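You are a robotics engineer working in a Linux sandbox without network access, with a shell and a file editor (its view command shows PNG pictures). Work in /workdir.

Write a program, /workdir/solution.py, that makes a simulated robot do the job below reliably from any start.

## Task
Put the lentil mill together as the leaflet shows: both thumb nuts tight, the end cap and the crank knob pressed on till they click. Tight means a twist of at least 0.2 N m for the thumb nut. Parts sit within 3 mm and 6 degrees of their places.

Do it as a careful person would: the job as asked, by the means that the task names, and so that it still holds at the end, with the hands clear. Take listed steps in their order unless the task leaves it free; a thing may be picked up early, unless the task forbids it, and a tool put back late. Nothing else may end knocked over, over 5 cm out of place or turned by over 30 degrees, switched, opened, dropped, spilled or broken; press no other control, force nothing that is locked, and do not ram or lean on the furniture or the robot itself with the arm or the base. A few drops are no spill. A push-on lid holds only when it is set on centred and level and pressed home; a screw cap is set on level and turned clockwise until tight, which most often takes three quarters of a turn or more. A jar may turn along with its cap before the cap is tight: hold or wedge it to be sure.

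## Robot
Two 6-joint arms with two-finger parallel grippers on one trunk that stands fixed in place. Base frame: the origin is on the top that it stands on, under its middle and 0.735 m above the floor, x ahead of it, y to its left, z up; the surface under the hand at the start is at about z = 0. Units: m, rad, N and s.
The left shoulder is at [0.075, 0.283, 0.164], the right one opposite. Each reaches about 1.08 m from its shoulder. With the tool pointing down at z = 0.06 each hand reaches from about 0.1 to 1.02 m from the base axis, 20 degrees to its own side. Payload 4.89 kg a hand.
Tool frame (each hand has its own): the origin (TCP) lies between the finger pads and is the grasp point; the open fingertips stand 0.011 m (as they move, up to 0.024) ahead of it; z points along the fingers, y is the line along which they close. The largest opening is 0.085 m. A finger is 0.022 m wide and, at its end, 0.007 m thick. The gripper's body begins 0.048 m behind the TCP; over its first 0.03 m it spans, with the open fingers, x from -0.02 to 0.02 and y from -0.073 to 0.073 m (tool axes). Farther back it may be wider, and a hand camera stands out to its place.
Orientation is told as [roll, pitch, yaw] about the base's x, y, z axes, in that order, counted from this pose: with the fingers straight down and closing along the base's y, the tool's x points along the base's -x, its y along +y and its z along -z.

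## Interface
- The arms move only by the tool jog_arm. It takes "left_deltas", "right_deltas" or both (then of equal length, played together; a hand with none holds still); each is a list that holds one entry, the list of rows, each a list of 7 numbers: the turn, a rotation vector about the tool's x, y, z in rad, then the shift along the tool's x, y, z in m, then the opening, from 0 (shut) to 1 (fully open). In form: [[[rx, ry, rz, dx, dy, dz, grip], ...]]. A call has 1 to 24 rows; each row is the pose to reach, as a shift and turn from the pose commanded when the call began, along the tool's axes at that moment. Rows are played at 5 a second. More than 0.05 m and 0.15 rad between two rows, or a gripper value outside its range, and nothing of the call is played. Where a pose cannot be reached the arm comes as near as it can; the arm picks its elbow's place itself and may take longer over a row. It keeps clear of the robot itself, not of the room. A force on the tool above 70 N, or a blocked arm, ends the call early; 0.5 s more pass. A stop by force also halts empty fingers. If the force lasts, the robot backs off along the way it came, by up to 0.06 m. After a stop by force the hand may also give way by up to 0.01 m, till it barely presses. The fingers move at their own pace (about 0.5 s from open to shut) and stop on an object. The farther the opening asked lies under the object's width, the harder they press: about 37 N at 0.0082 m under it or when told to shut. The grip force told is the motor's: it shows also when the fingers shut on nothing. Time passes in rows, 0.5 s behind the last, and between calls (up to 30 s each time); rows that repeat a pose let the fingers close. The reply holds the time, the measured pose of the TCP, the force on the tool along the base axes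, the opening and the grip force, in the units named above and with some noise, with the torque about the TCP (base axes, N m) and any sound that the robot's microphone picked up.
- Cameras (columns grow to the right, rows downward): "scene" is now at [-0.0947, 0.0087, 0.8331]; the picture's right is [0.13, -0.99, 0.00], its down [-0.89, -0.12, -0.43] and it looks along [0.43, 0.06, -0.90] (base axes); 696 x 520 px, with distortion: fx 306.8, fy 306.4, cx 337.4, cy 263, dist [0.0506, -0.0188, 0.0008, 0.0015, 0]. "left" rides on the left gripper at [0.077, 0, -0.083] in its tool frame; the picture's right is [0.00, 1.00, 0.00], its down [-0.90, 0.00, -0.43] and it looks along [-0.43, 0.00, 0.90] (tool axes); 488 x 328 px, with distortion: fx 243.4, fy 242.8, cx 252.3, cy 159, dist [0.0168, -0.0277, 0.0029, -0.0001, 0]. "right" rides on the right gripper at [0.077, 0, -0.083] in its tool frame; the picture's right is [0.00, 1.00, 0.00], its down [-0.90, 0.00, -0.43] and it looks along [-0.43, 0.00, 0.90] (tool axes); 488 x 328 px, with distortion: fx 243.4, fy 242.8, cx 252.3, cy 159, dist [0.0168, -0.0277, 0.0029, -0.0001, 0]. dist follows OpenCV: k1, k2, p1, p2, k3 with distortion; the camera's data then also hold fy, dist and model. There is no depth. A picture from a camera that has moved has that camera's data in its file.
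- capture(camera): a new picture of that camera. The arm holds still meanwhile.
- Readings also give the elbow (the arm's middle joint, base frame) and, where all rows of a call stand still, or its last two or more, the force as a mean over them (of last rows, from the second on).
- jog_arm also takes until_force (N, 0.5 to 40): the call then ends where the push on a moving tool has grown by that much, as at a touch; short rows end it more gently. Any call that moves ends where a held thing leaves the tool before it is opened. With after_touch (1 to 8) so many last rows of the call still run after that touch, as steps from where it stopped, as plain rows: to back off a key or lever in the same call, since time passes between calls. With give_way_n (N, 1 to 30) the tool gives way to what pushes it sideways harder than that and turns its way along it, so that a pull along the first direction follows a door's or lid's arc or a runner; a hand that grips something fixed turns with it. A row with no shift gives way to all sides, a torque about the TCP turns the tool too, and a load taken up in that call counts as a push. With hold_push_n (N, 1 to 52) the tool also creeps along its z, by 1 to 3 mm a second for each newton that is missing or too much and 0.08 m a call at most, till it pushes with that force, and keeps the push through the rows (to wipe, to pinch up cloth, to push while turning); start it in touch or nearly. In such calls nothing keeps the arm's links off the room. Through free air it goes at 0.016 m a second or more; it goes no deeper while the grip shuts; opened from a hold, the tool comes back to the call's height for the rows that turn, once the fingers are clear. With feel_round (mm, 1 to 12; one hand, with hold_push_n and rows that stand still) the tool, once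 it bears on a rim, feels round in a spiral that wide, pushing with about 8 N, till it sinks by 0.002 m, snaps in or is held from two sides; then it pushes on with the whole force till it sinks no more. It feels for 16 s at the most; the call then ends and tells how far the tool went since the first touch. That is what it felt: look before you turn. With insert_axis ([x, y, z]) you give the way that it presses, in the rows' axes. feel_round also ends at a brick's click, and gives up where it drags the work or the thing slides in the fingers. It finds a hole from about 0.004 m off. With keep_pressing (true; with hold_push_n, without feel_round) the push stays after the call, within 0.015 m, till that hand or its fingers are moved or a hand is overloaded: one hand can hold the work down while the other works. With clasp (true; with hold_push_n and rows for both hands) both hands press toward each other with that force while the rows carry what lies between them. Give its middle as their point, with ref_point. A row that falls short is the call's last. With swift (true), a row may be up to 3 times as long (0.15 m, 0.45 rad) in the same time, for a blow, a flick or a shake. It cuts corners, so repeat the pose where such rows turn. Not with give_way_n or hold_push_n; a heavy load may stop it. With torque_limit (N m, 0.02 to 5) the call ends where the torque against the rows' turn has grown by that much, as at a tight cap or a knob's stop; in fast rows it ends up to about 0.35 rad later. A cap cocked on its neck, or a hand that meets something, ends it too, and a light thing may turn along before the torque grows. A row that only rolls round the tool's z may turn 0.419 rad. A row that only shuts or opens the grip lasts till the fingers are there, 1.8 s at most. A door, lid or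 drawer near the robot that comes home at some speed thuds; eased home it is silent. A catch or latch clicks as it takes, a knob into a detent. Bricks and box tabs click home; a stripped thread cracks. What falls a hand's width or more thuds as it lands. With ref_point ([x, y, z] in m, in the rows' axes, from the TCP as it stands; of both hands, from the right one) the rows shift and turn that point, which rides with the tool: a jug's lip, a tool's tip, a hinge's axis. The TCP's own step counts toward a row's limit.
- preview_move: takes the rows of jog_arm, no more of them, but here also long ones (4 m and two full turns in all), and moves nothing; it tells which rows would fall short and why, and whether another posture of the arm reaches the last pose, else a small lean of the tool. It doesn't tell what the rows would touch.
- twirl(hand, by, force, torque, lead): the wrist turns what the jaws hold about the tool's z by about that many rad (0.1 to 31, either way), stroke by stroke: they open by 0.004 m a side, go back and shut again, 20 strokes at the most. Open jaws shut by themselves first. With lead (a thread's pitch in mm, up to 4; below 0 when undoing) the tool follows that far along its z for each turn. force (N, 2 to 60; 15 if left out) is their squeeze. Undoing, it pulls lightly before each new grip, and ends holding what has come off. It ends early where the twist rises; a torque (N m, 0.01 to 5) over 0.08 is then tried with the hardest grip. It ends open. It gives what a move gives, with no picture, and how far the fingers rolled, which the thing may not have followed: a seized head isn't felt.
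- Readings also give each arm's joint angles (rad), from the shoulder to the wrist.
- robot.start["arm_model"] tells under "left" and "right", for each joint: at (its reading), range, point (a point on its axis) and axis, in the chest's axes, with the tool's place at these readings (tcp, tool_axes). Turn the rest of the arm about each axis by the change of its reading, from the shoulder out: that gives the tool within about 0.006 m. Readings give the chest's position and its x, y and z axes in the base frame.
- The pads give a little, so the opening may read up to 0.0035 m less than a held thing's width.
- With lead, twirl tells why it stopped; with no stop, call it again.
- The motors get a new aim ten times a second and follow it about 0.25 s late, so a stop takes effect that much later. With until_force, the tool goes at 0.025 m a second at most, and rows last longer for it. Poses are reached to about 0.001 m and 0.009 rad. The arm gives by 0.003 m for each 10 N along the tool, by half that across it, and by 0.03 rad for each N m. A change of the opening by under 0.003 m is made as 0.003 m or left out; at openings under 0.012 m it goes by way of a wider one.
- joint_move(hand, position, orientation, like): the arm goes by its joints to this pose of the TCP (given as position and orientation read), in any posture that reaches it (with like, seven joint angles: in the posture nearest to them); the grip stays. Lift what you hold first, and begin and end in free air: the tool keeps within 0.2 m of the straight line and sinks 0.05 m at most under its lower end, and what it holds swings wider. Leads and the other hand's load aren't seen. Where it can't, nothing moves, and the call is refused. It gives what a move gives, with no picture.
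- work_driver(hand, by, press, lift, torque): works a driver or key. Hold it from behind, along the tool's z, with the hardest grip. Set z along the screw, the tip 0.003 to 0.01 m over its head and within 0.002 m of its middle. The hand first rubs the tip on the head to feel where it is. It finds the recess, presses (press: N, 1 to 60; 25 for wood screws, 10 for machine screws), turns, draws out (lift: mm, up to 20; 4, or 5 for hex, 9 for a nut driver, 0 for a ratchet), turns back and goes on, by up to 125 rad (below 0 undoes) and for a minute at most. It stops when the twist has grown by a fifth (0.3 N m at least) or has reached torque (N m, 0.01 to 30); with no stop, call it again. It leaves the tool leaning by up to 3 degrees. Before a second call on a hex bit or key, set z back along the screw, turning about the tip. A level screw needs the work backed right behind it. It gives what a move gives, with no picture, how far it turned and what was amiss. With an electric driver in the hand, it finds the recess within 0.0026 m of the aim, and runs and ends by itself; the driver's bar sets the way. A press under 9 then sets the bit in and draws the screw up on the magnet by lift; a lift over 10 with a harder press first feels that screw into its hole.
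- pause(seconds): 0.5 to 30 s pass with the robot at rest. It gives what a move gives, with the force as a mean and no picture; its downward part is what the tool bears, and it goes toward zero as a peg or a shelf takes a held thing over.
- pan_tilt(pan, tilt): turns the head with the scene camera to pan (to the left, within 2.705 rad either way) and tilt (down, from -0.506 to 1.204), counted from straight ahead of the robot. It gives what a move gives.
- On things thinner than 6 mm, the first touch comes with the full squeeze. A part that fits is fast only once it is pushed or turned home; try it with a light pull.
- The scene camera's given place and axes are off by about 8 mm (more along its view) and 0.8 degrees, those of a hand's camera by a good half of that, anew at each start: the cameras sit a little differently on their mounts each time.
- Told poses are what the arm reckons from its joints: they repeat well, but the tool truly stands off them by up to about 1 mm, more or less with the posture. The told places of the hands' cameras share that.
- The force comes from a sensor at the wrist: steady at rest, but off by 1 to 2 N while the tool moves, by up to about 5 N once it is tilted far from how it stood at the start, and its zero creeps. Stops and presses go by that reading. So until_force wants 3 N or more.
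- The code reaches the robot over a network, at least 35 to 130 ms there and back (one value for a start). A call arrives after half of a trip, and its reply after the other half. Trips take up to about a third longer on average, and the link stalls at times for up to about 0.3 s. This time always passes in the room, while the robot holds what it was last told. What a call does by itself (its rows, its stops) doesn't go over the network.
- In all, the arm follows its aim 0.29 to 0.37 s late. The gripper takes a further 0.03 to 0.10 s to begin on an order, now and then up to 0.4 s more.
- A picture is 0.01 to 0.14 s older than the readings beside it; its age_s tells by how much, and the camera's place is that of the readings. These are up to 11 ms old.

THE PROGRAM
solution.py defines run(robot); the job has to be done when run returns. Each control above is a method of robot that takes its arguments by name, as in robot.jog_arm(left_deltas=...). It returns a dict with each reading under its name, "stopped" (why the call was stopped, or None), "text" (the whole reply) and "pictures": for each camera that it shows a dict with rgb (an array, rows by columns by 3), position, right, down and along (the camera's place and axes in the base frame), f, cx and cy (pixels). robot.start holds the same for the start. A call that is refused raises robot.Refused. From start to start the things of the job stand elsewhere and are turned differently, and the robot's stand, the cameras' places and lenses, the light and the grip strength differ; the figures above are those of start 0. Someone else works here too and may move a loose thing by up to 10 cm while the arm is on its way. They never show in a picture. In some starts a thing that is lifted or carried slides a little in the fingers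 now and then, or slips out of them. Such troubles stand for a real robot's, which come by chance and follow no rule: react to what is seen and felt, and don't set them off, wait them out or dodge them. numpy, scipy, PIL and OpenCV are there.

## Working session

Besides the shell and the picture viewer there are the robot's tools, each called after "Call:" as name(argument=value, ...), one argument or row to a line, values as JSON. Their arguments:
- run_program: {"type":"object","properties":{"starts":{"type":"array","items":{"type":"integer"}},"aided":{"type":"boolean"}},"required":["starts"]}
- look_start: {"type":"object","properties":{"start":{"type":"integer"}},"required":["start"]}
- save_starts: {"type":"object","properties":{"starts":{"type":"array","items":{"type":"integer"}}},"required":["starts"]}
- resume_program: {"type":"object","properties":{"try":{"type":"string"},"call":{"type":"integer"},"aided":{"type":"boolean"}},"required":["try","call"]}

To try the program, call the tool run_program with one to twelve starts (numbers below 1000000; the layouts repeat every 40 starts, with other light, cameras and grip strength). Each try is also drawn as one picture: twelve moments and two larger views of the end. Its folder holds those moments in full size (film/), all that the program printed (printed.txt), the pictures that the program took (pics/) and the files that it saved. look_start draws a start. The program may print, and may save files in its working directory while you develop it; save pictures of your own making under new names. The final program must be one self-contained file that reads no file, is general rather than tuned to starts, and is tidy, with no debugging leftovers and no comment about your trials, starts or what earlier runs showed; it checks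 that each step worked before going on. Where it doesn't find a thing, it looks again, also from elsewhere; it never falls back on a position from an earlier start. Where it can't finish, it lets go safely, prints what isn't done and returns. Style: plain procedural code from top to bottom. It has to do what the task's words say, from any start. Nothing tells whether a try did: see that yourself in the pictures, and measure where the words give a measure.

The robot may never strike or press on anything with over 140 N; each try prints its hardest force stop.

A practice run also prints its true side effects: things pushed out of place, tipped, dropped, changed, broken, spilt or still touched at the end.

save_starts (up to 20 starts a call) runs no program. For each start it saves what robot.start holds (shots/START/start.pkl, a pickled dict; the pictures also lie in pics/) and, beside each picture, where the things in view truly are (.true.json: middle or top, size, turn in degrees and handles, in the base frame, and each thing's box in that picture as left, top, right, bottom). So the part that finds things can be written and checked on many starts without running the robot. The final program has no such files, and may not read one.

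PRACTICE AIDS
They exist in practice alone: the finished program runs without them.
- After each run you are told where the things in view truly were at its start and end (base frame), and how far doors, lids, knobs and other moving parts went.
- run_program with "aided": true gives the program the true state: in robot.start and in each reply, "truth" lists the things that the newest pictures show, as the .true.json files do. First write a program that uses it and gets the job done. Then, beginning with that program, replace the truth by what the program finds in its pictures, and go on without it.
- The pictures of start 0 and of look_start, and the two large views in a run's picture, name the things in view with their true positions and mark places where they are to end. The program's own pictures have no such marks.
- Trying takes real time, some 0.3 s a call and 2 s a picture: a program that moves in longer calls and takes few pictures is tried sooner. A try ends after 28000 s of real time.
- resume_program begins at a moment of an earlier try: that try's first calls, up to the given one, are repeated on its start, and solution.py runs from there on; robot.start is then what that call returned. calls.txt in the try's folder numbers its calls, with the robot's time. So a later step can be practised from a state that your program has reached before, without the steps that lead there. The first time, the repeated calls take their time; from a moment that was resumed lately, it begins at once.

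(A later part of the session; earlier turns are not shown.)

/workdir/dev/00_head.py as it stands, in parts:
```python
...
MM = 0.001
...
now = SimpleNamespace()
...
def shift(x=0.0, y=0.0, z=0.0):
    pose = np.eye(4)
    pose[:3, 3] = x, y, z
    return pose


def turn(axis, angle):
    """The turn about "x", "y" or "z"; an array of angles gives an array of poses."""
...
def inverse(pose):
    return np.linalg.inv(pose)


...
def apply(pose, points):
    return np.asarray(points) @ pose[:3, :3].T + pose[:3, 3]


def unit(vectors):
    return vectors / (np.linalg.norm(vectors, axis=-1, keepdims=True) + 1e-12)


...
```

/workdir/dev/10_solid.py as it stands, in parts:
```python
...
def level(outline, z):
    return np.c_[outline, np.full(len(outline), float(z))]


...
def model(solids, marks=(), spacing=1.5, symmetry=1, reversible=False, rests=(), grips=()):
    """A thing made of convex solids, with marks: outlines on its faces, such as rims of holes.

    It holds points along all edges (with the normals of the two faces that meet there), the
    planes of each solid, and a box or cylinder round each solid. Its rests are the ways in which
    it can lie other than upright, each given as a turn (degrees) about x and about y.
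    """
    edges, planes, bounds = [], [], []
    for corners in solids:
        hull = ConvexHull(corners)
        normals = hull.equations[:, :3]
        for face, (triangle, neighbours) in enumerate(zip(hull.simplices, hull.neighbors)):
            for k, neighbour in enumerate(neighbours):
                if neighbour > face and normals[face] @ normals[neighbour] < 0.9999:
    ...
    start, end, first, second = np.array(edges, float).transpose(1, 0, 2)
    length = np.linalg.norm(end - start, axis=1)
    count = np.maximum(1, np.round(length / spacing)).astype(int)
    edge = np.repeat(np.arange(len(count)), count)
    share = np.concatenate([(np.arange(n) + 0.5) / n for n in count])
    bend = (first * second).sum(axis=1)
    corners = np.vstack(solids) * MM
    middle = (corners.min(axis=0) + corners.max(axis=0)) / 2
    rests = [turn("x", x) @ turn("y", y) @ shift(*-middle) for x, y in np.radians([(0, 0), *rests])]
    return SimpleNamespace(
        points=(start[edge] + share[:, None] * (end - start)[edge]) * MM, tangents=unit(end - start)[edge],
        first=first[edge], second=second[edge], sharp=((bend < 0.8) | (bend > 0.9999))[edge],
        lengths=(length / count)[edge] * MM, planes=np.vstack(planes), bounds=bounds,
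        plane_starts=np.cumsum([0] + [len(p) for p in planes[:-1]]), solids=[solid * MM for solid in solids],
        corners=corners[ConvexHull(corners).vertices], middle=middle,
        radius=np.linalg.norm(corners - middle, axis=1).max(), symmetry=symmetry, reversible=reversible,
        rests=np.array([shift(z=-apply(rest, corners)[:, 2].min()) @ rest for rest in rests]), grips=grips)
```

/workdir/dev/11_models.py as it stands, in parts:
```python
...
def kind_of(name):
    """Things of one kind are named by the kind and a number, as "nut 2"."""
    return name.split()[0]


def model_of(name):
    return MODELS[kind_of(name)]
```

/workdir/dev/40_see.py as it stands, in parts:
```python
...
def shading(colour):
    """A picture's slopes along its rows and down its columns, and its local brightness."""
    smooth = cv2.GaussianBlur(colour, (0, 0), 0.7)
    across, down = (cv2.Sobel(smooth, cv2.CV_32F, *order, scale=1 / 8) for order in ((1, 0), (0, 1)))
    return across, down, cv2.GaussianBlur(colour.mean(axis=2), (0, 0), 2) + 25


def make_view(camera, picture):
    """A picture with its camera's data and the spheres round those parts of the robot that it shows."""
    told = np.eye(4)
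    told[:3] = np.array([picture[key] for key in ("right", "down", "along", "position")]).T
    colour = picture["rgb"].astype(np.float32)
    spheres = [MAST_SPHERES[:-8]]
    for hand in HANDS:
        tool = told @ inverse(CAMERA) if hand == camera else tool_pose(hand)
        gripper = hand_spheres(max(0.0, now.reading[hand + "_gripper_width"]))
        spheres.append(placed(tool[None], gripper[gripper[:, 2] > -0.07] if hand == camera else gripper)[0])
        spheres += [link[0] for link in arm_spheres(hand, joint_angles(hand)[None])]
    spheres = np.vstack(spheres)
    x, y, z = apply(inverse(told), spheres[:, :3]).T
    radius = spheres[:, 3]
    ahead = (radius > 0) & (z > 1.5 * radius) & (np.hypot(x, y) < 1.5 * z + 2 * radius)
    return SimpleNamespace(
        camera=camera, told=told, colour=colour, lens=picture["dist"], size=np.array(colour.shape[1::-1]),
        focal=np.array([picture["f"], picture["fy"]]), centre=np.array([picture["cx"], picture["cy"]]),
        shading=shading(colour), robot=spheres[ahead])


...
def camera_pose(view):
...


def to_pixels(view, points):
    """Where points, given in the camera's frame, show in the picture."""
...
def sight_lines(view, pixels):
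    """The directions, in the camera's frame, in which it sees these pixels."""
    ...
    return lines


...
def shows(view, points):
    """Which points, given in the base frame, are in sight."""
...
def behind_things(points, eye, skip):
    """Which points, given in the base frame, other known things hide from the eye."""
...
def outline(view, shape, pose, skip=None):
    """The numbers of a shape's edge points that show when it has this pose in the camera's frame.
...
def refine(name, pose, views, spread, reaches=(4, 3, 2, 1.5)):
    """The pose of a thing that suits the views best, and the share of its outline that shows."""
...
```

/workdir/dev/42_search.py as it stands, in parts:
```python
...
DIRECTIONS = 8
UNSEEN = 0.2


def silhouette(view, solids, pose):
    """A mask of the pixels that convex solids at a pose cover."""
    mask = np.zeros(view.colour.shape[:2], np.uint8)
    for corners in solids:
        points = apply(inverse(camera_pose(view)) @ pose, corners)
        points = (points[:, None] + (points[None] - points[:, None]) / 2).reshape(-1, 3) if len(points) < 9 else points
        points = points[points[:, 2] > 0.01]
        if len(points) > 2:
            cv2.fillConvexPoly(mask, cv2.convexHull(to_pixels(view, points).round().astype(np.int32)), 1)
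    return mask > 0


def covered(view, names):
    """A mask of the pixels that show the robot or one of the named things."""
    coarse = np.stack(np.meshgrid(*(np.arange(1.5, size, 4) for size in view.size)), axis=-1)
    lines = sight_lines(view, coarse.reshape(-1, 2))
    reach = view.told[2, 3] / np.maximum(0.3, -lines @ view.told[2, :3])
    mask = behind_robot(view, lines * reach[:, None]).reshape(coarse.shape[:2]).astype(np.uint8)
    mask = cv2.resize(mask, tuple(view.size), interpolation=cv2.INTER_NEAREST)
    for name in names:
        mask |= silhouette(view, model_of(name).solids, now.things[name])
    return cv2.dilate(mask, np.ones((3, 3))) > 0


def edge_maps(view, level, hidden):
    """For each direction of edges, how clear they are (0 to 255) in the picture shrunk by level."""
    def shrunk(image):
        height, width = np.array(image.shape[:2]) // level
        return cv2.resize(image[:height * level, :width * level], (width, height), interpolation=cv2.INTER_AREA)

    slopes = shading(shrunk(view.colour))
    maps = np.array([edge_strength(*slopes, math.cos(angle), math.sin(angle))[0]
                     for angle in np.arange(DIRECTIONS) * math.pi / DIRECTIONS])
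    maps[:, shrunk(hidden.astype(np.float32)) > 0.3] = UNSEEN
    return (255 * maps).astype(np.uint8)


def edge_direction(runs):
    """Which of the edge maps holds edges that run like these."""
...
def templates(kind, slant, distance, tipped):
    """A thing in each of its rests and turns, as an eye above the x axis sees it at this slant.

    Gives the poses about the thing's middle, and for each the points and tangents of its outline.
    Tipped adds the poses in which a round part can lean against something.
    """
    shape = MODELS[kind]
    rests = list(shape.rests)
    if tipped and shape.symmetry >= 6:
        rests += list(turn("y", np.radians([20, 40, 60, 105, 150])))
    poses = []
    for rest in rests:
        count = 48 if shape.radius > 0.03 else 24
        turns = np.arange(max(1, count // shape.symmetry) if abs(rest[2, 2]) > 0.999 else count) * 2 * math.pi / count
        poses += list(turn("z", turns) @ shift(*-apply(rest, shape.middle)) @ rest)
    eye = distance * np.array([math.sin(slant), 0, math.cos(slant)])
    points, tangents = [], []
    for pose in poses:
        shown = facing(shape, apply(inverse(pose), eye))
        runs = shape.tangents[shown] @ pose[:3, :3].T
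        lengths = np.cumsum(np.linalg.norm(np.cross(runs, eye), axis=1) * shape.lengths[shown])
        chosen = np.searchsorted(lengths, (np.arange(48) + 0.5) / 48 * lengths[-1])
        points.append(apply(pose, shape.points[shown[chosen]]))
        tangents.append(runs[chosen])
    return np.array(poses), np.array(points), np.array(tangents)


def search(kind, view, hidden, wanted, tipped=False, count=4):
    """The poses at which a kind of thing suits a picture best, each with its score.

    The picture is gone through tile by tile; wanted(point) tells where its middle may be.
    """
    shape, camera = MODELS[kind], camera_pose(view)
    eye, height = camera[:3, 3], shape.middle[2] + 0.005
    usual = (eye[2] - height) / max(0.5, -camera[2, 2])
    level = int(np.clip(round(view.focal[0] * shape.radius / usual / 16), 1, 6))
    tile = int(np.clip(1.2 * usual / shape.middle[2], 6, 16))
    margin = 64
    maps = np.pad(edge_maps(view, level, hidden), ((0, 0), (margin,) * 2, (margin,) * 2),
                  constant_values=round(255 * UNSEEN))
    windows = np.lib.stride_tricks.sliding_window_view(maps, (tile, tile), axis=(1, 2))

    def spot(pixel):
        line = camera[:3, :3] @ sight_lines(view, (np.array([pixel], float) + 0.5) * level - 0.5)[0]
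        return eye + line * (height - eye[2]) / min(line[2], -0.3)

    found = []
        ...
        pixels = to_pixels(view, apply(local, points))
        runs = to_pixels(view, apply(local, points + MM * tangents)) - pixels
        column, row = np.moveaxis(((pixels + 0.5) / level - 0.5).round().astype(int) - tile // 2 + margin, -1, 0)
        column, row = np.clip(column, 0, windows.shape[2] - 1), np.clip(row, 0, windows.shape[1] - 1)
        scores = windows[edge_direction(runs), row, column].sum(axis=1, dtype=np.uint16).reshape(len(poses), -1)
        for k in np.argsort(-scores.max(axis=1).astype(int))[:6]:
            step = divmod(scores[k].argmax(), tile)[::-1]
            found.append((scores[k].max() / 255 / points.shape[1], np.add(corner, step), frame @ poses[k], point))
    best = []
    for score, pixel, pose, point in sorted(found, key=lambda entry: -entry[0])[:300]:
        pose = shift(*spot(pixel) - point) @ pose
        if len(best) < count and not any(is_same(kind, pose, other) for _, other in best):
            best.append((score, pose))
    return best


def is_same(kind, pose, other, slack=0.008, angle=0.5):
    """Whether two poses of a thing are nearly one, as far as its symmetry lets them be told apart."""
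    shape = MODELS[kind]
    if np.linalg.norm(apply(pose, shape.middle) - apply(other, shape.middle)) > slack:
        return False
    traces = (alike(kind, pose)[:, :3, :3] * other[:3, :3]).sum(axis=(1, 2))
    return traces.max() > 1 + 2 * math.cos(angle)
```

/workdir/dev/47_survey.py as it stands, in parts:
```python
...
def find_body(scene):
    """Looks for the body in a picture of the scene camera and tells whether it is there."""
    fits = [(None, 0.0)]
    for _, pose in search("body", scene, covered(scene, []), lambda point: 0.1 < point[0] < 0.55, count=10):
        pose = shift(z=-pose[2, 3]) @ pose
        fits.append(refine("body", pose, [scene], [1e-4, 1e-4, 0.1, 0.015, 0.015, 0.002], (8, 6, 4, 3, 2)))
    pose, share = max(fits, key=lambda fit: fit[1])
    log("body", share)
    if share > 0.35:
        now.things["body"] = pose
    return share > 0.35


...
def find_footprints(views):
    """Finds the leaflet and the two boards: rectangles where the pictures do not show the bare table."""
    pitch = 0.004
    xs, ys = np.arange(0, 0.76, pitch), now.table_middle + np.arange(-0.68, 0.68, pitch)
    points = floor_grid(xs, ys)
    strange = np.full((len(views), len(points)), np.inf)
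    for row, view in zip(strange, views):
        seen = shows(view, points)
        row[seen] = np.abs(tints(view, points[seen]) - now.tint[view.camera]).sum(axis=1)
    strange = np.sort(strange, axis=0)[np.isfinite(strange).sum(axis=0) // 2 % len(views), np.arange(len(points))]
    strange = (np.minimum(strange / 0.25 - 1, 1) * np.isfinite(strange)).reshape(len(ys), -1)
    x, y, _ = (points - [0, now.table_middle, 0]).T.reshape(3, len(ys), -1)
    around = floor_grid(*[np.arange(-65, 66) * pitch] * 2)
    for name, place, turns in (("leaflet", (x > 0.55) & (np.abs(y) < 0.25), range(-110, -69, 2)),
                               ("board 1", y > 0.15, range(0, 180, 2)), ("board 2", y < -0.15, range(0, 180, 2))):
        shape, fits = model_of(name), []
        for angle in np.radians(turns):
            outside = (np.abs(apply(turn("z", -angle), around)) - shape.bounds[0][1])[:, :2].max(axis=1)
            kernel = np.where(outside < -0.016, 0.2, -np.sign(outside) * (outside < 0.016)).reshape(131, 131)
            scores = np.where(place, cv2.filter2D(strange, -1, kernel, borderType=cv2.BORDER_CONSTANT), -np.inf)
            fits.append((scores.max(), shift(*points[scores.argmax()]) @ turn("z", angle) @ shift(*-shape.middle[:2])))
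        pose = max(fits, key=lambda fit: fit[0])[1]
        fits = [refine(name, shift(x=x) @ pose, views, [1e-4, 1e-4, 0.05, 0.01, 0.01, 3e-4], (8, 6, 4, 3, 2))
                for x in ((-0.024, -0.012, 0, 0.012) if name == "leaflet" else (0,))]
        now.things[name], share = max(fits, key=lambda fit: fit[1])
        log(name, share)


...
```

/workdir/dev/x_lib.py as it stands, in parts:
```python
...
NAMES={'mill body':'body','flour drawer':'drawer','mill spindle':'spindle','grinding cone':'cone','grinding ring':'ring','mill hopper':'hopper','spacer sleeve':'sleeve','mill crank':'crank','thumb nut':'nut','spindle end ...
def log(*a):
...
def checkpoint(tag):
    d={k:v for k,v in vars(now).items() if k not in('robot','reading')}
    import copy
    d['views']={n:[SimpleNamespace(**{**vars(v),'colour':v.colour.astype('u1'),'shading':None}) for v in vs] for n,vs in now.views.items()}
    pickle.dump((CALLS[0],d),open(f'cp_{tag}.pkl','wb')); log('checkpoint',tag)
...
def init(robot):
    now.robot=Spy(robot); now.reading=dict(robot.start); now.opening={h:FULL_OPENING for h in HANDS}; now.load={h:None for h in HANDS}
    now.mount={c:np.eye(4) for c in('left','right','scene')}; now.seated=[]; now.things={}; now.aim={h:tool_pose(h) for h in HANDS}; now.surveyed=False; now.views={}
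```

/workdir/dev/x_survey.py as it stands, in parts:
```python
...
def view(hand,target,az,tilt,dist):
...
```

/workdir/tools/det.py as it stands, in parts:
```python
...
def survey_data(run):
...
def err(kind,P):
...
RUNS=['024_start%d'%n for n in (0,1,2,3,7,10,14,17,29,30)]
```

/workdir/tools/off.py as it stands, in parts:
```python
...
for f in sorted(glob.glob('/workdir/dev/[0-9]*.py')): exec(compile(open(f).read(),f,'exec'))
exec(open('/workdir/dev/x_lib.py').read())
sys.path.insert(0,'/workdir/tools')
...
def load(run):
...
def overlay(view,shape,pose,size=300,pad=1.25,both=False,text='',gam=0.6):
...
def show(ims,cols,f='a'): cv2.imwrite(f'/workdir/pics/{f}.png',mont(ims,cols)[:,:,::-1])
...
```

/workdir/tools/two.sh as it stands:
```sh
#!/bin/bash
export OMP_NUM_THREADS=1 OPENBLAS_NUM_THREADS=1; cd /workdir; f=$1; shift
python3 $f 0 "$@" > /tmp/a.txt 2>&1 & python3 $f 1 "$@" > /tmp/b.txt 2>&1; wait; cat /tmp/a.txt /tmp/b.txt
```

View /workdir/pics/a.png

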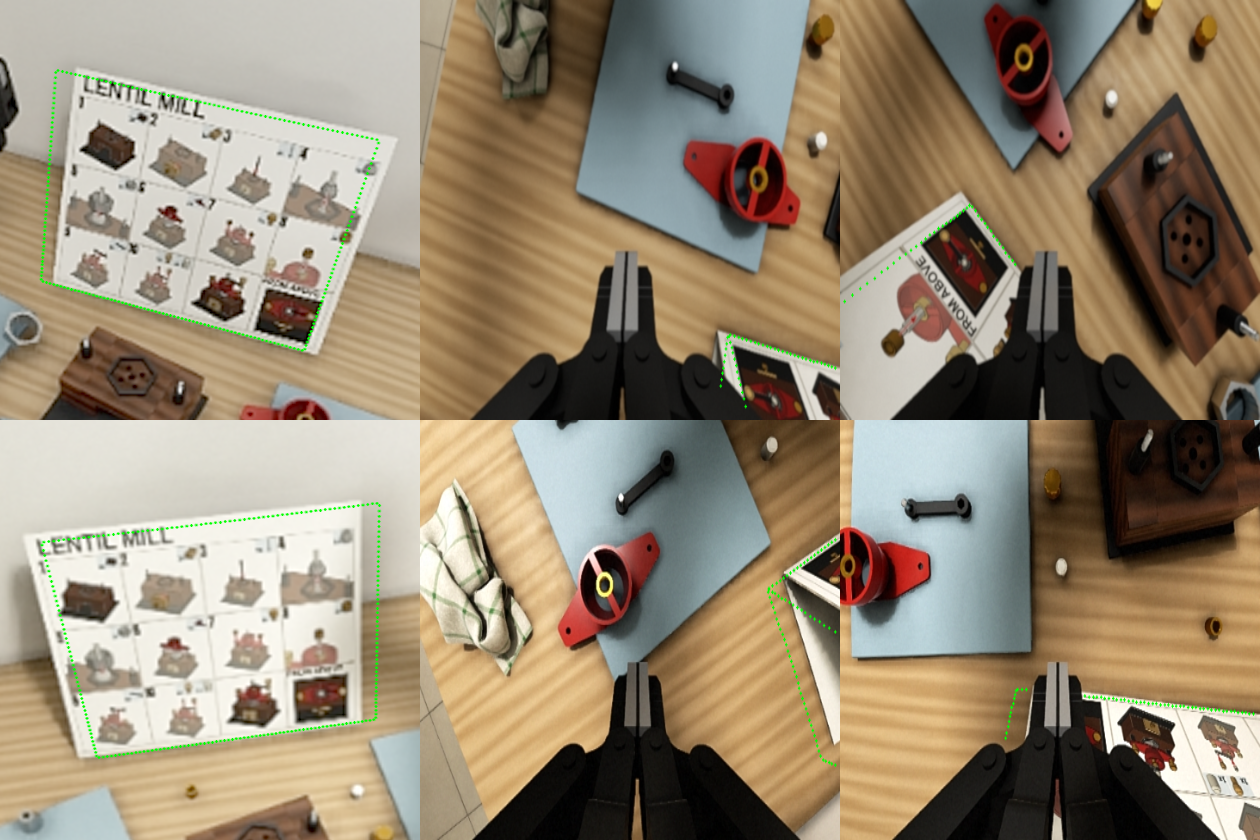

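```bash
cd /workdir && python3 - <<'EOF'
p='dev/47_survey.py'; s=open(p).read()
s=s.replace('''shift(x=x) @ pose, views, [1e-4, 1e-4, 0.05, 0.01, 0.01, 3e-4], (8, 6, 4, 3, 2))
                for x in ((-0.024, -0.012, 0, 0.012) if name == "leaflet" else (0,))]''','''shift(y=y) @ pose, views, [1e-4, 1e-4, 0.05, 0.01, 0.01, 3e-4], (8, 6, 4, 3, 2))
                for y in (np.arange(-3, 4) * 0.012 if name == "leaflet" else [0])]''')
open(p,'w').write(s)
EOF
tools/two.sh tools/t12.py | cut -c1-75
cat > tools/t17.py <<'EOF'
exec(open('/workdir/tools/det.py').read())
KINDS=['hopper','drawer','crank','spindle','ring','cone','knob','nut','cap','sleeve']
for run in RUNS[int(sys.argv[1])::2]:
    V=survey_data(run); now.things,now.mount,now.table_middle,now.tint=pickle.load(open(f'/workdir/runs/{run}/room.pkl','rb'))
    V=[v for v in V if v.tag=='survey']; t0=time.time()
    H=[covered(v,['body','leaflet']) for v in V]; print(run[9:],end=': ')
    for kind in KINDS:
        side=1 if kind in('drawer','spindle','cone','ring') else -1
        F=[(s,P) for v,h in zip(V,H) for s,P in search(kind,v,h,lambda p:0.03<p[0]<0.65 and -0.15<side*(p[1]-now.table_middle)<0.62)]
        F.sort(key=lambda f:-f[0]); E=[err(kind,P) for s,P in F]
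        good=[i for i,e in enumerate(E) if e[0]<12 and abs(e[1])<25 and abs(e[2])<20]
        bad=[i for i,e in enumerate(E) if e[0]>=20]
        print(kind,'%d/%.2f/%.2f'%(good[0],F[good[0]][0],F[bad[0]][0]) if good else 'NONE',end=' ')
    print('%.0fs'%(time.time()-t0),flush=True)
EOF
tools/two.sh tools/t17.py
```

```text
0 (21, 0, 0) (1, 0, 0) 0.68 mid 30 -0 0.57 (3, 0, 0) 0.47 (0, 0, 0) 0.57 (1
2 (7, 0, -1) (0, 0, 0) 0.70 mid -15 -10 0.54 (3, 0, -1) 0.56 (0, 0, 0) 0.55
7 (17, 0, 0) (1, 0, 0) 0.65 mid -20 -10 0.47 (3, 0, 0) 0.41 (0, 0, 0) 0.58 
14 (3, 0, 0) (1, 0, 0) 0.69 mid 5 -5 0.63 (2, 0, 0) 0.48 (1, 0, 0) 0.53 (1,
29 (9, 0, -1) (0, 0, 0) 0.68 mid -25 -5 0.64 (3, 0, 0) 0.59 (0, 0, 0) 0.60 
1 (4, 0, -1) (1, 0, 0) 0.67 mid -0 -10 0.55 (3, 0, 0) 0.58 (2, 0, 0) 0.53 (
3 (11, 0, 0) (0, 0, 0) 0.71 mid -25 -15 0.57 (3, 0, 0) 0.54 (1, 0, 0) 0.52 
10 (30, 0, -1) (2, 0, 0) 0.65 mid -30 -10 0.46 (4, 0, 1) 0.52 (1, 0, 0) 0.5
17 (9, 0, 0) (1, 0, 0) 0.68 mid -10 -10 0.49 (2, 0, -1) 0.60 (0, 0, 0) 0.55
30 (14, 0, 1) (0, 0, 0) 0.72 mid -20 -0 0.56 (2, 0, 0) 0.57 (0, 0, 0) 0.54 
0: hopper 0/0.82/0.80 drawer 8/0.69/0.75 crank 19/0.74/0.86 spindle NONE ring 0/0.84/0.72 cone 10/0.70/0.74 knob 1/0.80/0.80 nut 0/0.96/0.93 cap 2/0.86/0.96 sleeve 5/0.77/0.93 49s
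2: hopper 2/0.76/0.81 drawer NONE crank 1/0.84/0.84 spindle NONE ring 0/0.86/0.71 cone 2/0.75/0.76 knob 4/0.67/0.75 nut 0/0.85/0.85 cap 4/0.80/0.84 sleeve 4/0.79/0.87 47s
7: hopper 0/0.88/0.78 drawer 0/0.79/0.78 crank 2/0.84/0.85 spindle NONE ring 1/0.74/0.74 cone 4/0.73/0.78 knob NONE nut 1/0.95/0.95 cap 6/0.83/0.93 sleeve 0/0.94/0.91 44s
14: hopper 0/0.80/0.78 drawer 1/0.73/0.74 crank 11/0.81/0.86 spindle NONE ring 0/0.92/0.73 cone 10/0.70/0.77 knob 12/0.64/0.73 nut 1/0.86/0.91 cap 10/0.80/0.89 sleeve 15/0.70/0.91 45s
29: hopper 0/0.77/0.76 drawer 1/0.80/0.81 crank 2/0.84/0.85 spindle NONE ring 1/0.70/0.70 cone NONE knob 3/0.70/0.79 nut 0/0.93/0.93 cap 3/0.84/0.91 sleeve 4/0.80/0.89 47s
1: hopper 3/0.74/0.79 drawer 1/0.76/0.77 crank 11/0.81/0.84 spindle NONE ring 0/0.82/0.80 cone 0/0.84/0.77 knob NONE nut 1/0.83/0.84 cap 2/0.85/0.87 sleeve 1/0.83/0.84 50s
3: hopper 3/0.77/0.80 drawer 0/0.74/0.72 crank 5/0.82/0.87 spindle NONE ring 0/0.86/0.73 cone 15/0.60/0.80 knob NONE nut 0/0.95/0.93 cap NONE sleeve NONE 46s
10: hopper 0/0.79/0.77 drawer 1/0.75/0.74 crank 8/0.82/0.83 spindle NONE ring 0/0.82/0.82 cone 0/0.85/0.74 knob 12/0.63/0.78 nut 0/0.95/0.88 cap 1/0.91/0.91 sleeve 4/0.83/0.92 45s
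17: hopper 1/0.75/0.78 drawer 3/0.65/0.65 crank 13/0.80/0.84 spindle NONE ring 0/0.77/0.72 cone 0/0.82/0.73 knob NONE nut 0/0.90/0.81 cap NONE sleeve 5/0.86/0.89 49s
30: hopper 8/0.74/0.82 drawer 4/0.77/0.77 crank 13/0.79/0.86 spindle 12/0.74/0.84 ring 0/0.79/0.76 cone 1/0.82/0.87 knob 2/0.72/0.77 nut 1/0.85/0.89 cap 4/0.85/0.89 sleeve 1/0.87/0.88 50s
```

```bash
cd /workdir && cat >> tools/det.py <<'EOF'
def room(run):
    V=survey_data(run); now.things,now.mount,now.table_middle,now.tint=pickle.load(open(f'/workdir/runs/{run}/room.pkl','rb')); return V
def true_poses(run,V):
    f=f'/workdir/runs/{run}/true.pkl'
    if os.path.exists(f): return pickle.load(open(f,'rb'))
    out={}
    for t in TR.values():
        k=NAMES[t['name']]
        if k in('body','board','leaflet'): continue
        n=k if k!='nut' else 'nut %d'%(1+('nut 1' in out)); c=np.array(t['centre']); best=None; yaw=np.radians(t['yaw'])
        W=[v for v in V if v.camera!='scene' and shows(v,c)[0]]
        for d in (np.arange(24)*np.pi/12 if 3<t['tilt']<175 else [0]):
            T=shift(*c)@turn('z',d)@turn('x',np.radians(t['tilt']))@turn('z',yaw-d)@shift(*-model_of(n).middle)
            T,s=refine(n,T,W,[.03,.03,.1,.001,.001,.001],(2,1.5))
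            if best is None or s>best[0]: best=s,T
        out[n]=best[1]
    pickle.dump(out,open(f,'wb')); return out
EOF
cat > tools/t18.py <<'EOF'
exec(open('/workdir/tools/det.py').read())
D=[]
for run in RUNS[int(sys.argv[1])::2]:
    V=room(run); P=true_poses(run,V)
    for v in V:
        if v.tag!='survey': continue
        L=np.log(cv2.blur(v.colour,(3,3))+8); T=np.dstack([L[...,0]-L[...,1],L[...,2]-L[...,1]])-now.tint[v.camera]
        G=L[...,1]; bg=np.log(cv2.medianBlur(v.colour[...,1].astype('u1'),71).astype('f4')+8); hid=covered(v,['body','leaflet'])
        brd=covered(v,['board 1','board 2'])&~hid
        for n,p in P.items():
            m=cv2.erode(silhouette(v,model_of(n).solids,p).astype('u1'),np.ones((3,3)))>0
            if m.sum()>20 and hid[m].mean()<0.1: D.append((kind_of(n),run,v.camera,np.c_[T[m],(G-bg)[m]],now.tint[v.camera]))
        D.append(('board',run,v.camera,np.c_[T[brd],(G-bg)[brd]][::50],now.tint[v.camera])); m=~brd&~hid; D.append(('table',run,v.camera,np.c_[T[m],(G-bg)[m]][::50],now.tint[v.camera]))
pickle.dump(D,open(f'/tmp/col{sys.argv[1]}.pkl','wb'))
EOF
tools/two.sh tools/t18.py; cat > tools/t19.py <<'EOF'
import pickle,numpy as np,cv2
np.set_printoptions(precision=2,suppress=True,linewidth=170)
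D=pickle.load(open('/tmp/col0.pkl','rb'))+pickle.load(open('/tmp/col1.pkl','rb'))
for k in 'table board hopper drawer knob nut sleeve cap crank spindle cone ring'.split():
    M=np.array([np.median(d[3],axis=0) for d in D if d[0]==k and len(d[3])]); A=np.vstack([d[3] for d in D if d[0]==k])
    print('%-8s'%k,len(M),'medians 5/50/95',*np.percentile(M,[3,50,97],axis=0).T,' pixels 15/85',*np.percentile(A,[15,85],axis=0).T)
print(np.unique(np.array([d[4] for d in D]).round(2),axis=0).T)
EOF
python3 tools/t19.py
```

```text
table    80 medians 5/50/95 [-0.09 -0.03  0.  ] [-0.02  0.03  0.09] [-0.01  0.    0.01]  pixels 15/85 [-0.09  0.02] [-0.04  0.11] [-0.12  0.09]
board    80 medians 5/50/95 [-0.41 -0.38 -0.35] [0.38 0.42 0.45] [0.   0.01 0.03]  pixels 15/85 [-0.4  -0.33] [0.38 0.44] [-0.17  0.08]
hopper   31 medians 5/50/95 [0.51 1.07 1.32] [0.19 0.26 0.33] [-1.68 -0.84 -0.45]  pixels 15/85 [0.37 1.39] [0.16 0.38] [-1.45 -0.07]
drawer   33 medians 5/50/95 [-0.02  0.03  0.11] [-0.25 -0.18 -0.02] [-0.33 -0.14 -0.04]  pixels 15/85 [-0.05  0.17] [-0.39 -0.03] [-0.86  0.27]
knob     19 medians 5/50/95 [-0.09 -0.01  0.14] [-0.22 -0.14 -0.04] [-1.07  0.07  0.41]  pixels 15/85 [-0.09  0.04] [-0.21 -0.02] [-0.26  0.34]
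nut      59 medians 5/50/95 [-0.21  0.11  0.3 ] [-1.07 -0.9  -0.14] [-1.   -0.25  0.58]  pixels 15/85 [-0.06  0.29] [-1.14 -0.43] [-0.91  0.27]
sleeve   25 medians 5/50/95 [-0.12  0.15  0.34] [-0.83 -0.52 -0.25] [-1.09 -0.8  -0.22]  pixels 15/85 [-0.02  0.38] [-0.77 -0.19] [-1.57 -0.2 ]
cap      24 medians 5/50/95 [-0.24 -0.21 -0.18] [0.24 0.31 0.36] [0.06 0.32 0.81]  pixels 15/85 [-0.25 -0.14] [0.21 0.35] [-0.59  0.64]
crank    37 medians 5/50/95 [-0.3  -0.27 -0.25] [0.34 0.37 0.4 ] [-1.68 -1.31 -1.11]  pixels 15/85 [-0.35 -0.24] [0.34 0.41] [-1.86 -1.05]
spindle  40 medians 5/50/95 [-0.41 -0.37 -0.27] [0.35 0.41 0.44] [-0.63 -0.46 -0.07]  pixels 15/85 [-0.41 -0.25] [0.33 0.44] [-0.59 -0.05]
cone     29 medians 5/50/95 [-0.36 -0.15  0.  ] [-0.01  0.23  0.42] [-0.65 -0.42 -0.06]  pixels 15/85 [-0.35 -0.  ] [0.  0.4] [-0.67  0.01]
ring     29 medians 5/50/95 [-0.44 -0.33 -0.15] [0.23 0.39 0.44] [-0.84 -0.46 -0.18]  pixels 15/85 [-0.43 -0.16] [0.24 0.44] [-1.2   0.14]
[[ 0.11  0.18  0.21  0.21  0.22  0.23  0.23  0.23  0.23  0.24  0.24  0.25  0.25  0.26  0.27  0.3   0.3   0.31]
 [-0.29 -0.34 -0.42 -0.34 -0.33 -0.43 -0.37 -0.36 -0.32 -0.39 -0.37 -0.43 -0.4  -0.44 -0.38 -0.46 -0.4  -0.46]]
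```

```bash
cd /workdir && python3 - <<'EOF'
p='dev/42_search.py'; s=open(p).read()
s=s.replace('''UNSEEN = 0.2

''','''UNSEEN = 0.2

# The colours of things, as the ranges of three logarithms: how much redder and how much bluer than
# the table they are, and how much brighter than what lies round them.
RED = [(0.4, 3), (-0.1, 0.7), (-4, 4)]
BRASS = [(-0.25, 0.45), (-3, -0.3), (-4, 4)]
WOOD = [(-0.12, 0.22), (-0.42, -0.09), (-4, 4)]
WHITE = [(-0.28, -0.08), (0.17, 0.4), (-0.5, 4)]
BLACK = [(-0.42, -0.1), (0.2, 0.5), (-4, -0.9)]
STEEL = [(-0.5, 0.08), (-0.08, 0.5), (-1.5, -0.25)]
COLOURS = {"hopper": RED, "nut": BRASS, "sleeve": BRASS, "drawer": WOOD, "knob": WOOD, "cap": WHITE,
           "crank": BLACK, "spindle": STEEL, "cone": STEEL, "ring": STEEL}


def colour_map(view, kind):
    """How well each pixel has the colour of a kind of thing, from 0 to 1."""
    if kind not in COLOURS:
        return np.ones(view.colour.shape[:2], np.float32)
    if view.hues is None:
        red, green, blue = np.moveaxis(np.log(cv2.blur(view.colour, (3, 3)) + 8), -1, 0)
        around = cv2.resize(cv2.medianBlur(view.colour[::4, ::4, 1].astype(np.uint8), 27), tuple(view.size))
        view.hues = np.dstack([red - green, blue - green, green - np.log(around + 8.0)]) - [*now.tint[view.camera], 0]
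    low, high = np.transpose(COLOURS[kind])
    outside = np.maximum(0, np.maximum(low - view.hues, view.hues - high)) / [0.05, 0.05, 0.12]
    return np.exp(-(outside ** 2).sum(axis=2)).astype(np.float32)

''')
s=s.replace('''def edge_maps(view, level, hidden):
    """For each direction of edges, how clear they are (0 to 255) in the picture shrunk by level."""
''','''def clue_maps(view, kind, level, hidden):
    """Maps (0 to 255) of the picture shrunk by level: one for each direction of edges, then the colour's."""
''')
s=s.replace('''                     for angle in np.arange(DIRECTIONS) * math.pi / DIRECTIONS])
''','''                     for angle in np.arange(DIRECTIONS) * math.pi / DIRECTIONS] + [shrunk(colour_map(view, kind))])
''')
s=s.replace('''    Gives the poses about the thing's middle, and for each the points and tangents of its outline.
''','''    Gives the poses about the thing's middle, and for each the points and tangents of its outline
    and some points inside it.
''')
s=s.replace('''    return np.array(poses), np.array(points), np.array(tangents)
''','''    return np.array(poses), np.array(points), np.array(tangents), np.array([apply(pose, shape.inside) for pose in poses])
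''')
old=s[s.index('    maps = np.pad(edge_maps'):s.index('    best = []\n')]
new='''    maps = np.pad(clue_maps(view, kind, level, hidden), ((0, 0), (margin,) * 2, (margin,) * 2),
                  constant_values=round(255 * UNSEEN))
    windows = np.lib.stride_tricks.sliding_window_view(maps, (tile, tile), axis=(1, 2))
    coloured = ndimage.maximum_filter(ndimage.uniform_filter(maps[-1], 3), tile + 12) > 128

    def spot(pixel):
        line = camera[:3, :3] @ sight_lines(view, (np.array([pixel], float) + 0.5) * level - 0.5)[0]
        return eye + line * (height - eye[2]) / min(line[2], -0.3)

    def mean_over(layer, pixels):
        column, row = np.moveaxis(((pixels + 0.5) / level - 0.5).round().astype(int) - tile // 2 + margin, -1, 0)
        values = windows[layer, np.clip(row, 0, windows.shape[1] - 1), np.clip(column, 0, windows.shape[2] - 1)]
        return values.sum(axis=1, dtype=np.uint16).reshape(len(pixels), -1) / np.float32(255 * pixels.shape[1])

    found = []
    for corner in itertools.product(*(range(0, size // level, tile) for size in view.size)):
        centre = np.array(corner) + tile // 2
        if not coloured[centre[1] + margin, centre[0] + margin] or not wanted(point := spot(centre)):
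            continue
        back = eye - point
        frame = shift(*point) @ turn("z", math.atan2(back[1], back[0]))
        slant = round(math.acos(unit(back)[2]) / 0.2) * 0.2
        poses, points, tangents, inside = templates(kind, slant, round(usual, 1), tipped)
        local = inverse(camera) @ frame
        pixels = to_pixels(view, apply(local, points))
        runs = to_pixels(view, apply(local, points + MM * tangents)) - pixels
        scores = merit(mean_over(edge_direction(runs), pixels), mean_over(-1, to_pixels(view, apply(local, inside))))
        for k in np.argsort(-scores.max(axis=1))[:6]:
            step = divmod(scores[k].argmax(), tile)[::-1]
            found.append((scores[k].max(), np.add(corner, step), frame @ poses[k], point))
'''
s=s.replace(old,new)
s=s.replace('''def search(kind,''','''def merit(edges, colour):
    """How well a thing suits, from the shares of its outline and of its area that look right."""
    return edges * np.minimum(1, 0.15 + 1.2 * colour)


def search(kind,''')
open(p,'w').write(s)
p='dev/40_see.py'; s=open(p).read()
s=s.replace("shading=shading(colour), robot=spheres[ahead])","shading=shading(colour), hues=None, robot=spheres[ahead])")
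open(p,'w').write(s)
p='dev/10_solid.py'; s=open(p).read()
s=s.replace('''    rests = [turn("x", x)''','''    trials = np.random.default_rng(0).uniform(corners.min(axis=0), corners.max(axis=0), (2000, 3))
    inside = trials[np.any([(trials @ p[:, :3].T + p[:, 3]).max(axis=1) < -MM for p in planes], axis=0)][:32]
    rests = [turn("x", x)''')
s=s.replace("middle=middle,\n","middle=middle, inside=inside,\n")
s=s.replace("It holds points along all edges (with the normals of the two faces that meet there), the\n    planes of each solid, and a box or cylinder round each solid. Its rests are the ways in which\n    it can lie other than upright, each given as a turn (degrees) about x and about y.","It holds points along all edges (with the normals of the two faces that meet there), some points\n    inside, the planes of each solid, and a box or cylinder round each solid. Its rests are the ways\n    in which it can lie other than upright, each given as a turn (degrees) about x and about y.")
open(p,'w').write(s)
EOF
tools/two.sh tools/t17.py
```

```text
0: hopper 2/0.75/0.79 drawer 3/0.71/0.72 crank 2/0.78/0.55 spindle NONE ring 0/0.78/0.61 cone NONE knob 0/0.80/0.57 nut 0/0.96/0.93 cap 0/0.86/0.68 sleeve 1/0.77/0.93 23s
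2: hopper 0/0.76/0.64 drawer 4/0.63/0.65 crank 1/0.84/0.46 spindle 14/0.69/0.81 ring 0/0.74/0.62 cone 1/0.75/0.76 knob 1/0.64/0.50 nut 0/0.85/0.85 cap 1/0.80/0.73 sleeve 1/0.75/0.80 23s
7: hopper 0/0.77/0.76 drawer 0/0.79/0.78 crank 0/0.84/0.58 spindle NONE ring 0/0.74/0.61 cone 0/0.75/0.74 knob NONE nut 1/0.95/0.95 cap 0/0.83/0.63 sleeve 0/0.88/0.88 19s
14: hopper 0/0.77/0.50 drawer 1/0.73/0.74 crank 2/0.81/0.49 spindle NONE ring 0/0.83/0.62 cone 7/0.70/0.77 knob 0/0.62/0.48 nut 1/0.83/0.91 cap 0/0.80/0.66 sleeve 9/0.70/0.91 21s
29: hopper 0/0.76/0.69 drawer 1/0.80/0.81 crank 1/0.84/0.38 spindle 23/0.61/0.80 ring 1/0.66/0.67 cone NONE knob 0/0.70/0.48 nut 0/0.93/0.91 cap 0/0.84/0.67 sleeve 0/0.80/0.80 21s
1: hopper 0/0.74/0.54 drawer 0/0.76/0.73 crank 2/0.81/0.41 spindle NONE ring 0/0.78/0.55 cone 1/0.76/0.76 knob NONE nut 1/0.83/0.84 cap 0/0.85/0.81 sleeve 0/0.83/0.83 22s
3: hopper 2/0.77/0.80 drawer 0/0.73/0.72 crank 3/0.82/0.35 spindle NONE ring 0/0.64/0.63 cone 5/0.64/0.71 knob 0/0.47/0.47 nut 0/0.95/0.91 cap 0/0.76/0.63 sleeve NONE 19s
10: hopper 8/0.63/0.72 drawer 1/0.75/0.70 crank 3/0.82/0.38 spindle NONE ring 0/0.77/0.63 cone 0/0.80/0.74 knob 0/0.60/0.46 nut 0/0.95/0.84 cap 0/0.91/0.51 sleeve 1/0.83/0.84 22s
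17: hopper 0/0.75/0.66 drawer 1/0.65/0.63 crank 5/0.81/0.39 spindle NONE ring 0/0.66/0.61 cone 4/0.71/0.73 knob NONE nut 0/0.89/0.81 cap 2/0.80/0.86 sleeve 1/0.84/0.86 22s
30: hopper 0/0.74/0.58 drawer 1/0.77/0.71 crank 2/0.79/0.53 spindle 6/0.74/0.79 ring 0/0.72/0.71 cone 0/0.81/0.71 knob 0/0.72/0.52 nut 1/0.84/0.89 cap 0/0.85/0.81 sleeve 1/0.86/0.86 22s
```

```bash
cd /workdir && python3 - <<'EOF'
p='dev/42_search.py'; s=open(p).read()
old=s[s.index('    poses = []\n    for rest in rests:'):s.index('    points, tangents = [], []')]
new='''    eye = distance * np.array([math.sin(slant), 0, math.cos(slant)])
    poses = []
    for rest in rests:
        count = 48 if shape.radius > 0.03 else 24
        turns = np.arange(max(1, count // shape.symmetry) if abs(rest[2, 2]) > 0.999 else count) * 2 * math.pi / count
        rest = shift(*-apply(rest, shape.middle)) @ rest
        rise = -apply(rest, shape.corners)[:, 2].min() - shape.middle[2]
        poses += list(shift(*eye * rise / eye[2]) @ turn("z", turns) @ rest)
'''
s=s.replace(old,new)
s=s.replace("    Gives the poses about the thing's middle, and for each the points and tangents of its outline\n    and some points inside it.","    Gives the poses, the upright ones about the thing's middle, and for each the points and tangents\n    of its outline and some points inside it.")
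old=s[s.index('        for k in np.argsort(-scores.max(axis=1))[:6]:'):s.index('def is_same')]
new='''        upright = poses[:, 2, 2] > 0.999
        for group, members in zip(found, (np.flatnonzero(upright), np.flatnonzero(~upright))):
            for k in members[np.argsort(-scores[members].max(axis=1))[:4]]:
                step = divmod(scores[k].argmax(), tile)[::-1]
                group.append((scores[k].max(), np.add(corner, step), frame @ poses[k], point))
    best = [[], []]
    for group, kept in zip(found, best):
        for score, pixel, pose, point in sorted(group, key=lambda entry: -entry[0])[:100]:
            pose = shift(*spot(pixel) - point) @ pose
            if len(kept) < count and not any(is_same(kind, pose, other) for _, other in kept):
                kept.append((score, pose))
    return best


'''
s=s.replace(old,new).replace("    found = []\n    for corner","    found = [[], []]\n    for corner")
s=s.replace('''"""The poses at which a kind of thing suits a picture best, each with its score.
''','''"""The upright poses, and the others, at which a kind of thing suits a picture best, with their scores.
''')
open(p,'w').write(s)
p='dev/47_survey.py'; s=open(p).read()
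s=s.replace("lambda point: 0.1 < point[0] < 0.55, count=10):","lambda point: 0.1 < point[0] < 0.55, count=10)[0]:")
open(p,'w').write(s)
EOF
cat > dev/46_find.py <<'EOF'
# ---------------------------------------------------------------------------------------------
# Finding loose parts
# ---------------------------------------------------------------------------------------------

def likeness(name, pose, views):
    """How well a part at this pose agrees with the views in outline and in colour, from 0 to 1."""
    shape = model_of(name)
    share = refine(name, pose, views, [1e-4] * 6, (1.5,))[1]
    points, colours = apply(pose, shape.inside), []
    for view in views:
        camera = camera_pose(view)
        seen = points[shows(view, points) & ~behind_things(points, camera[:3, 3], [name])]
        column, row = to_pixels(view, apply(inverse(camera), seen)).round().astype(int).T
        colours += list(colour_map(view, kind_of(name))[row, column])
    low = apply(pose, shape.corners)[:, 2].min()
    grounded = math.exp(-(max(0, abs(low - 0.005) - 0.008) / 0.006) ** 2)
    return merit(share, np.mean(colours)) * grounded * min(1, len(colours) / len(points) + 0.3) if colours else 0.0


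def best_fit(name, views, wanted, tipped=False, guesses=()):
    """The pose at which a part suits the views best, and its likeness there."""
    kind, shape = kind_of(name), model_of(name)
    others = [other for other in now.things if other != name and kind_of(other) != "board"]
    found = [search(kind, view, covered(view, others), wanted, tipped) for view in views]
    guesses = list(guesses)
    for group in zip(*found):
        entries = sorted(itertools.chain(*group), key=lambda entry: -entry[0])
        fresh = [pose for k, (_, pose) in enumerate(entries)
                 if not any(is_same(kind, pose, other, 0.004, 0.3) for _, other in entries[:k])]
        guesses += fresh[:10]
    fits = [(None, 0.0)]
    for pose in guesses:
        seeing = [view for view in views if shows(view, apply(pose, shape.inside)).any()]
        pose, _ = refine(name, pose, seeing, [0.15, 0.15, 0.15, 0.005, 0.005, 0.005], (6, 4, 3, 2, 2, 1.5))
        fits.append((pose, likeness(name, pose, seeing)))
    log("fits", name, *sorted({round(fit[1], 2) for fit in fits})[::-1][:4])
    return max(fits, key=lambda fit: fit[1])


EOF
python3 - <<'EOF'
p='/workdir/dev/42_search.py'; s=open(p).read()
old=s[s.index('    if kind not in COLOURS:'):s.index('def silhouette')]
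new='''    if kind not in view.matches:
        red, green, blue = np.moveaxis(np.log(cv2.blur(view.colour, (3, 3)) + 8), -1, 0)
        around = cv2.resize(cv2.medianBlur(view.colour[::4, ::4, 1].astype(np.uint8), 27), tuple(view.size))
        hues = np.dstack([red - green, blue - green, green - np.log(around + 8.0)]) - [*now.tint[view.camera], 0]
        low, high = np.transpose(COLOURS.get(kind, [(-9, 9)] * 3))
        outside = np.maximum(0, np.maximum(low - hues, hues - high)) / [0.05, 0.05, 0.12]
        view.matches[kind] = np.exp(-(outside ** 2).sum(axis=2)).astype(np.float32)
    return view.matches[kind]


'''
open(p,'w').write(s.replace(old,new))
p='/workdir/dev/40_see.py'; s=open(p).read()
open(p,'w').write(s.replace("hues=None","matches={}"))
p='/workdir/dev/x_lib.py'; s=open(p).read()
s=s.replace("now.surveyed=False;","now.surveyed=False; now.tint={c:np.zeros(2) for c in now.mount};").replace("'shading':None}","'shading':None,'matches':{}}")
open(p,'w').write(s)
EOF
cat > tools/t20.py <<'EOF'
exec(open('/workdir/tools/det.py').read())
for run in RUNS[int(sys.argv[1])::2]:
    V=[v for v in room(run) if v.camera!='scene']; t0=time.time(); print(run[9:],end=': '); L={}; log=lambda *a:L.update({a[1]:a[2:]})
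    for name in ['hopper','drawer','crank','spindle','ring','cone','knob','nut 1','nut 2','cap','sleeve']:
        side=1 if name in('drawer','spindle','cone','ring') else -1
        W=[v for v in V if v.tag=='survey' and (v.camera=='left')==(side>0)]
        P,s=best_fit(name,W,lambda p:0.03<p[0]<0.65 and -0.15<side*(p[1]-now.table_middle)<0.62)
        if P is None: print(name,'NONE',end=' '); continue
        e=err(kind_of(name),P); ok=e[0]<=3 and abs(e[1])<8 and abs(e[2])<6
        print(name[:3],'%.2f'%s if ok else f'BAD{e}{L[name]}',end=' ')
        now.things[name]=P
        if name=='spindle': now.things['holder']=shift(*P[:3,3])
    print('%.0fs'%(time.time()-t0),flush=True)
EOF
tools/two.sh tools/t20.py
```

```text
0: hop 0.76 dra 0.50 cra BAD(14, 169, 0)(0.54, 0.51, 0.43, 0.42) spi 0.50 rin 0.67 con BAD(271, 63, -11)(0.76, 0.74, 0.5, 0.48) kno 0.68 nut BAD(4, 9, 0)(0.63, 0.59, 0.48, 0.41) nut 0.59 cap BAD(4, 10, 0)(0.62, 0.56, 0.55, 0.47) sle 0.46 35s
2: hop 0.48 dra 0.69 cra BAD(4, 6, 0)(0.55, 0.51, 0.5, 0.49) spi BAD(191, 94, -25)(0.4, 0.38, 0.35, 0.34) rin 0.57 con BAD(0, 0, -12)(0.71, 0.7, 0.38, 0.33) kno 0.64 nut BAD(7, 1, 0)(0.73, 0.67, 0.66, 0.38) nut 0.67 cap 0.72 sle BAD(6, 1, 0)(0.79, 0.43, 0.4, 0.34) 31s
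7: hop 0.76 dra 0.59 cra 0.70 spi BAD(224, 95, 18)(0.46, 0.43, 0.42, 0.32) rin 0.61 con BAD(0, 1, -10)(0.58, 0.57, 0.33, 0.28) kno 0.68 nut 0.67 nut 0.58 cap BAD(5, 2, 0)(0.72, 0.61, 0.59, 0.57) sle 0.88 35s
14: hop 0.71 dra 0.70 cra 0.67 spi BAD(223, 94, 27)(0.43, 0.41, 0.31, 0.29) rin 0.65 con 0.61 kno BAD(7, 5, 0)(0.48, 0.41, 0.29, 0.24) nut 0.63 nut 0.61 cap 0.54 sle 0.54 32s
29: hop 0.72 dra 0.64 cra 0.64 spi BAD(214, 91, 27)(0.61, 0.4, 0.34, 0.33) rin BAD(4, -7, -1)(0.26, 0.25, 0.24, 0.22) con BAD(573, 57, -20)(0.81, 0.35, 0.33, 0.29) kno 0.63 nut BAD(6, 2, 0)(0.71, 0.6, 0.42, 0.41) nut 0.60 cap 0.57 sle BAD(5, 2, 0)(0.58, 0.43, 0.39, 0.37) 29s
1: hop 0.69 dra 0.81 cra 0.65 spi BAD(227, 99, -11)(0.53, 0.4, 0.39, 0.38) rin 0.65 con BAD(1, 1, -12)(0.67, 0.64, 0.53, 0.52) kno 0.76 nut 0.63 nut 0.54 cap 0.72 sle BAD(5, 1, 0)(0.74, 0.48, 0.46, 0.44) 33s
3: hop 0.65 dra 0.73 cra 0.68 spi 0.55 rin BAD(8, 6, 14)(0.34, 0.29, 0.27, 0.25) con BAD(484, 82, -19)(0.73, 0.59, 0.58, 0.44) kno BAD(4, -7, 0)(0.52, 0.34, 0.27, 0.24) nut BAD(5, 2, 0)(0.78, 0.75, 0.74, 0.4) nut 0.74 cap 0.63 sle BAD(9, 49, 0)(0.53, 0.47, 0.32, 0.22) 32s
10: hop 0.69 dra 0.74 cra 0.67 spi BAD(219, 88, 21)(0.27, 0.24, 0.21, 0.2) rin 0.68 con BAD(1, 1, -9)(0.67, 0.65, 0.37, 0.34) kno 0.57 nut 0.71 nut 0.57 cap 0.65 sle BAD(7, 1, 0)(0.73, 0.43, 0.41, 0.4) 34s
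17: hop BAD(5, -12, -4)(0.31, 0.29, 0.26, 0.23) dra BAD(4, 164, 179)(0.5, 0.43, 0.42, 0.35) cra 0.72 spi BAD(164, 90, 30)(0.56, 0.55, 0.39, 0.29) rin 0.66 con BAD(1, 0, -11)(0.67, 0.49, 0.48, 0.31) kno BAD(6, 4, 0)(0.57, 0.38, 0.37, 0.36) nut 0.70 nut 0.61 cap BAD(5, 1, 0)(0.66, 0.55, 0.52, 0.48) sle 0.76 34s
30: hop 0.65 dra 0.75 cra 0.56 spi BAD(168, 91, 23)(0.37, 0.3, 0.28, 0.27) rin 0.66 con BAD(8, 8, 18)(0.73, 0.54, 0.5, 0.49) kno 0.56 nut 0.68 nut 0.57 cap BAD(2, 179, 0)(0.58, 0.57, 0.55, 0.45) sle 0.70 30s
```

```bash
cd /workdir && cat > tools/t21.py <<'EOF'
exec(open('/workdir/tools/det.py').read())
ims=[]
name=sys.argv[1]
for n in sys.argv[2:]:
    run='024_start'+n; V=room(run); P=true_poses(run,V)[name]; now.things['holder']=shift(*true_poses(run,V)['spindle'][:3,3])
    W=[v for v in V if v.tag=='survey' and shows(v,apply(P,model_of(name).inside)).mean()>0.5][:4]
    for v in W:
        a=overlay(v,model_of(name),P,200,1.15,text='%s %.2f %.2f'%(n,refine(name,P,[v],[1e-4]*6,(1.5,))[1],likeness(name,P,[v])),gam=0.8)
        w=SimpleNamespace(**vars(v)); w.colour=np.dstack([colour_map(v,kind_of(name))*255]*3); b=overlay(w,model_of(name),P,200,1.15,gam=1)
        ims.append(np.hstack([a,b]))
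show(ims,3)
EOF
python3 tools/t21.py spindle 2 7 29 17
```

```text
(no output)
```

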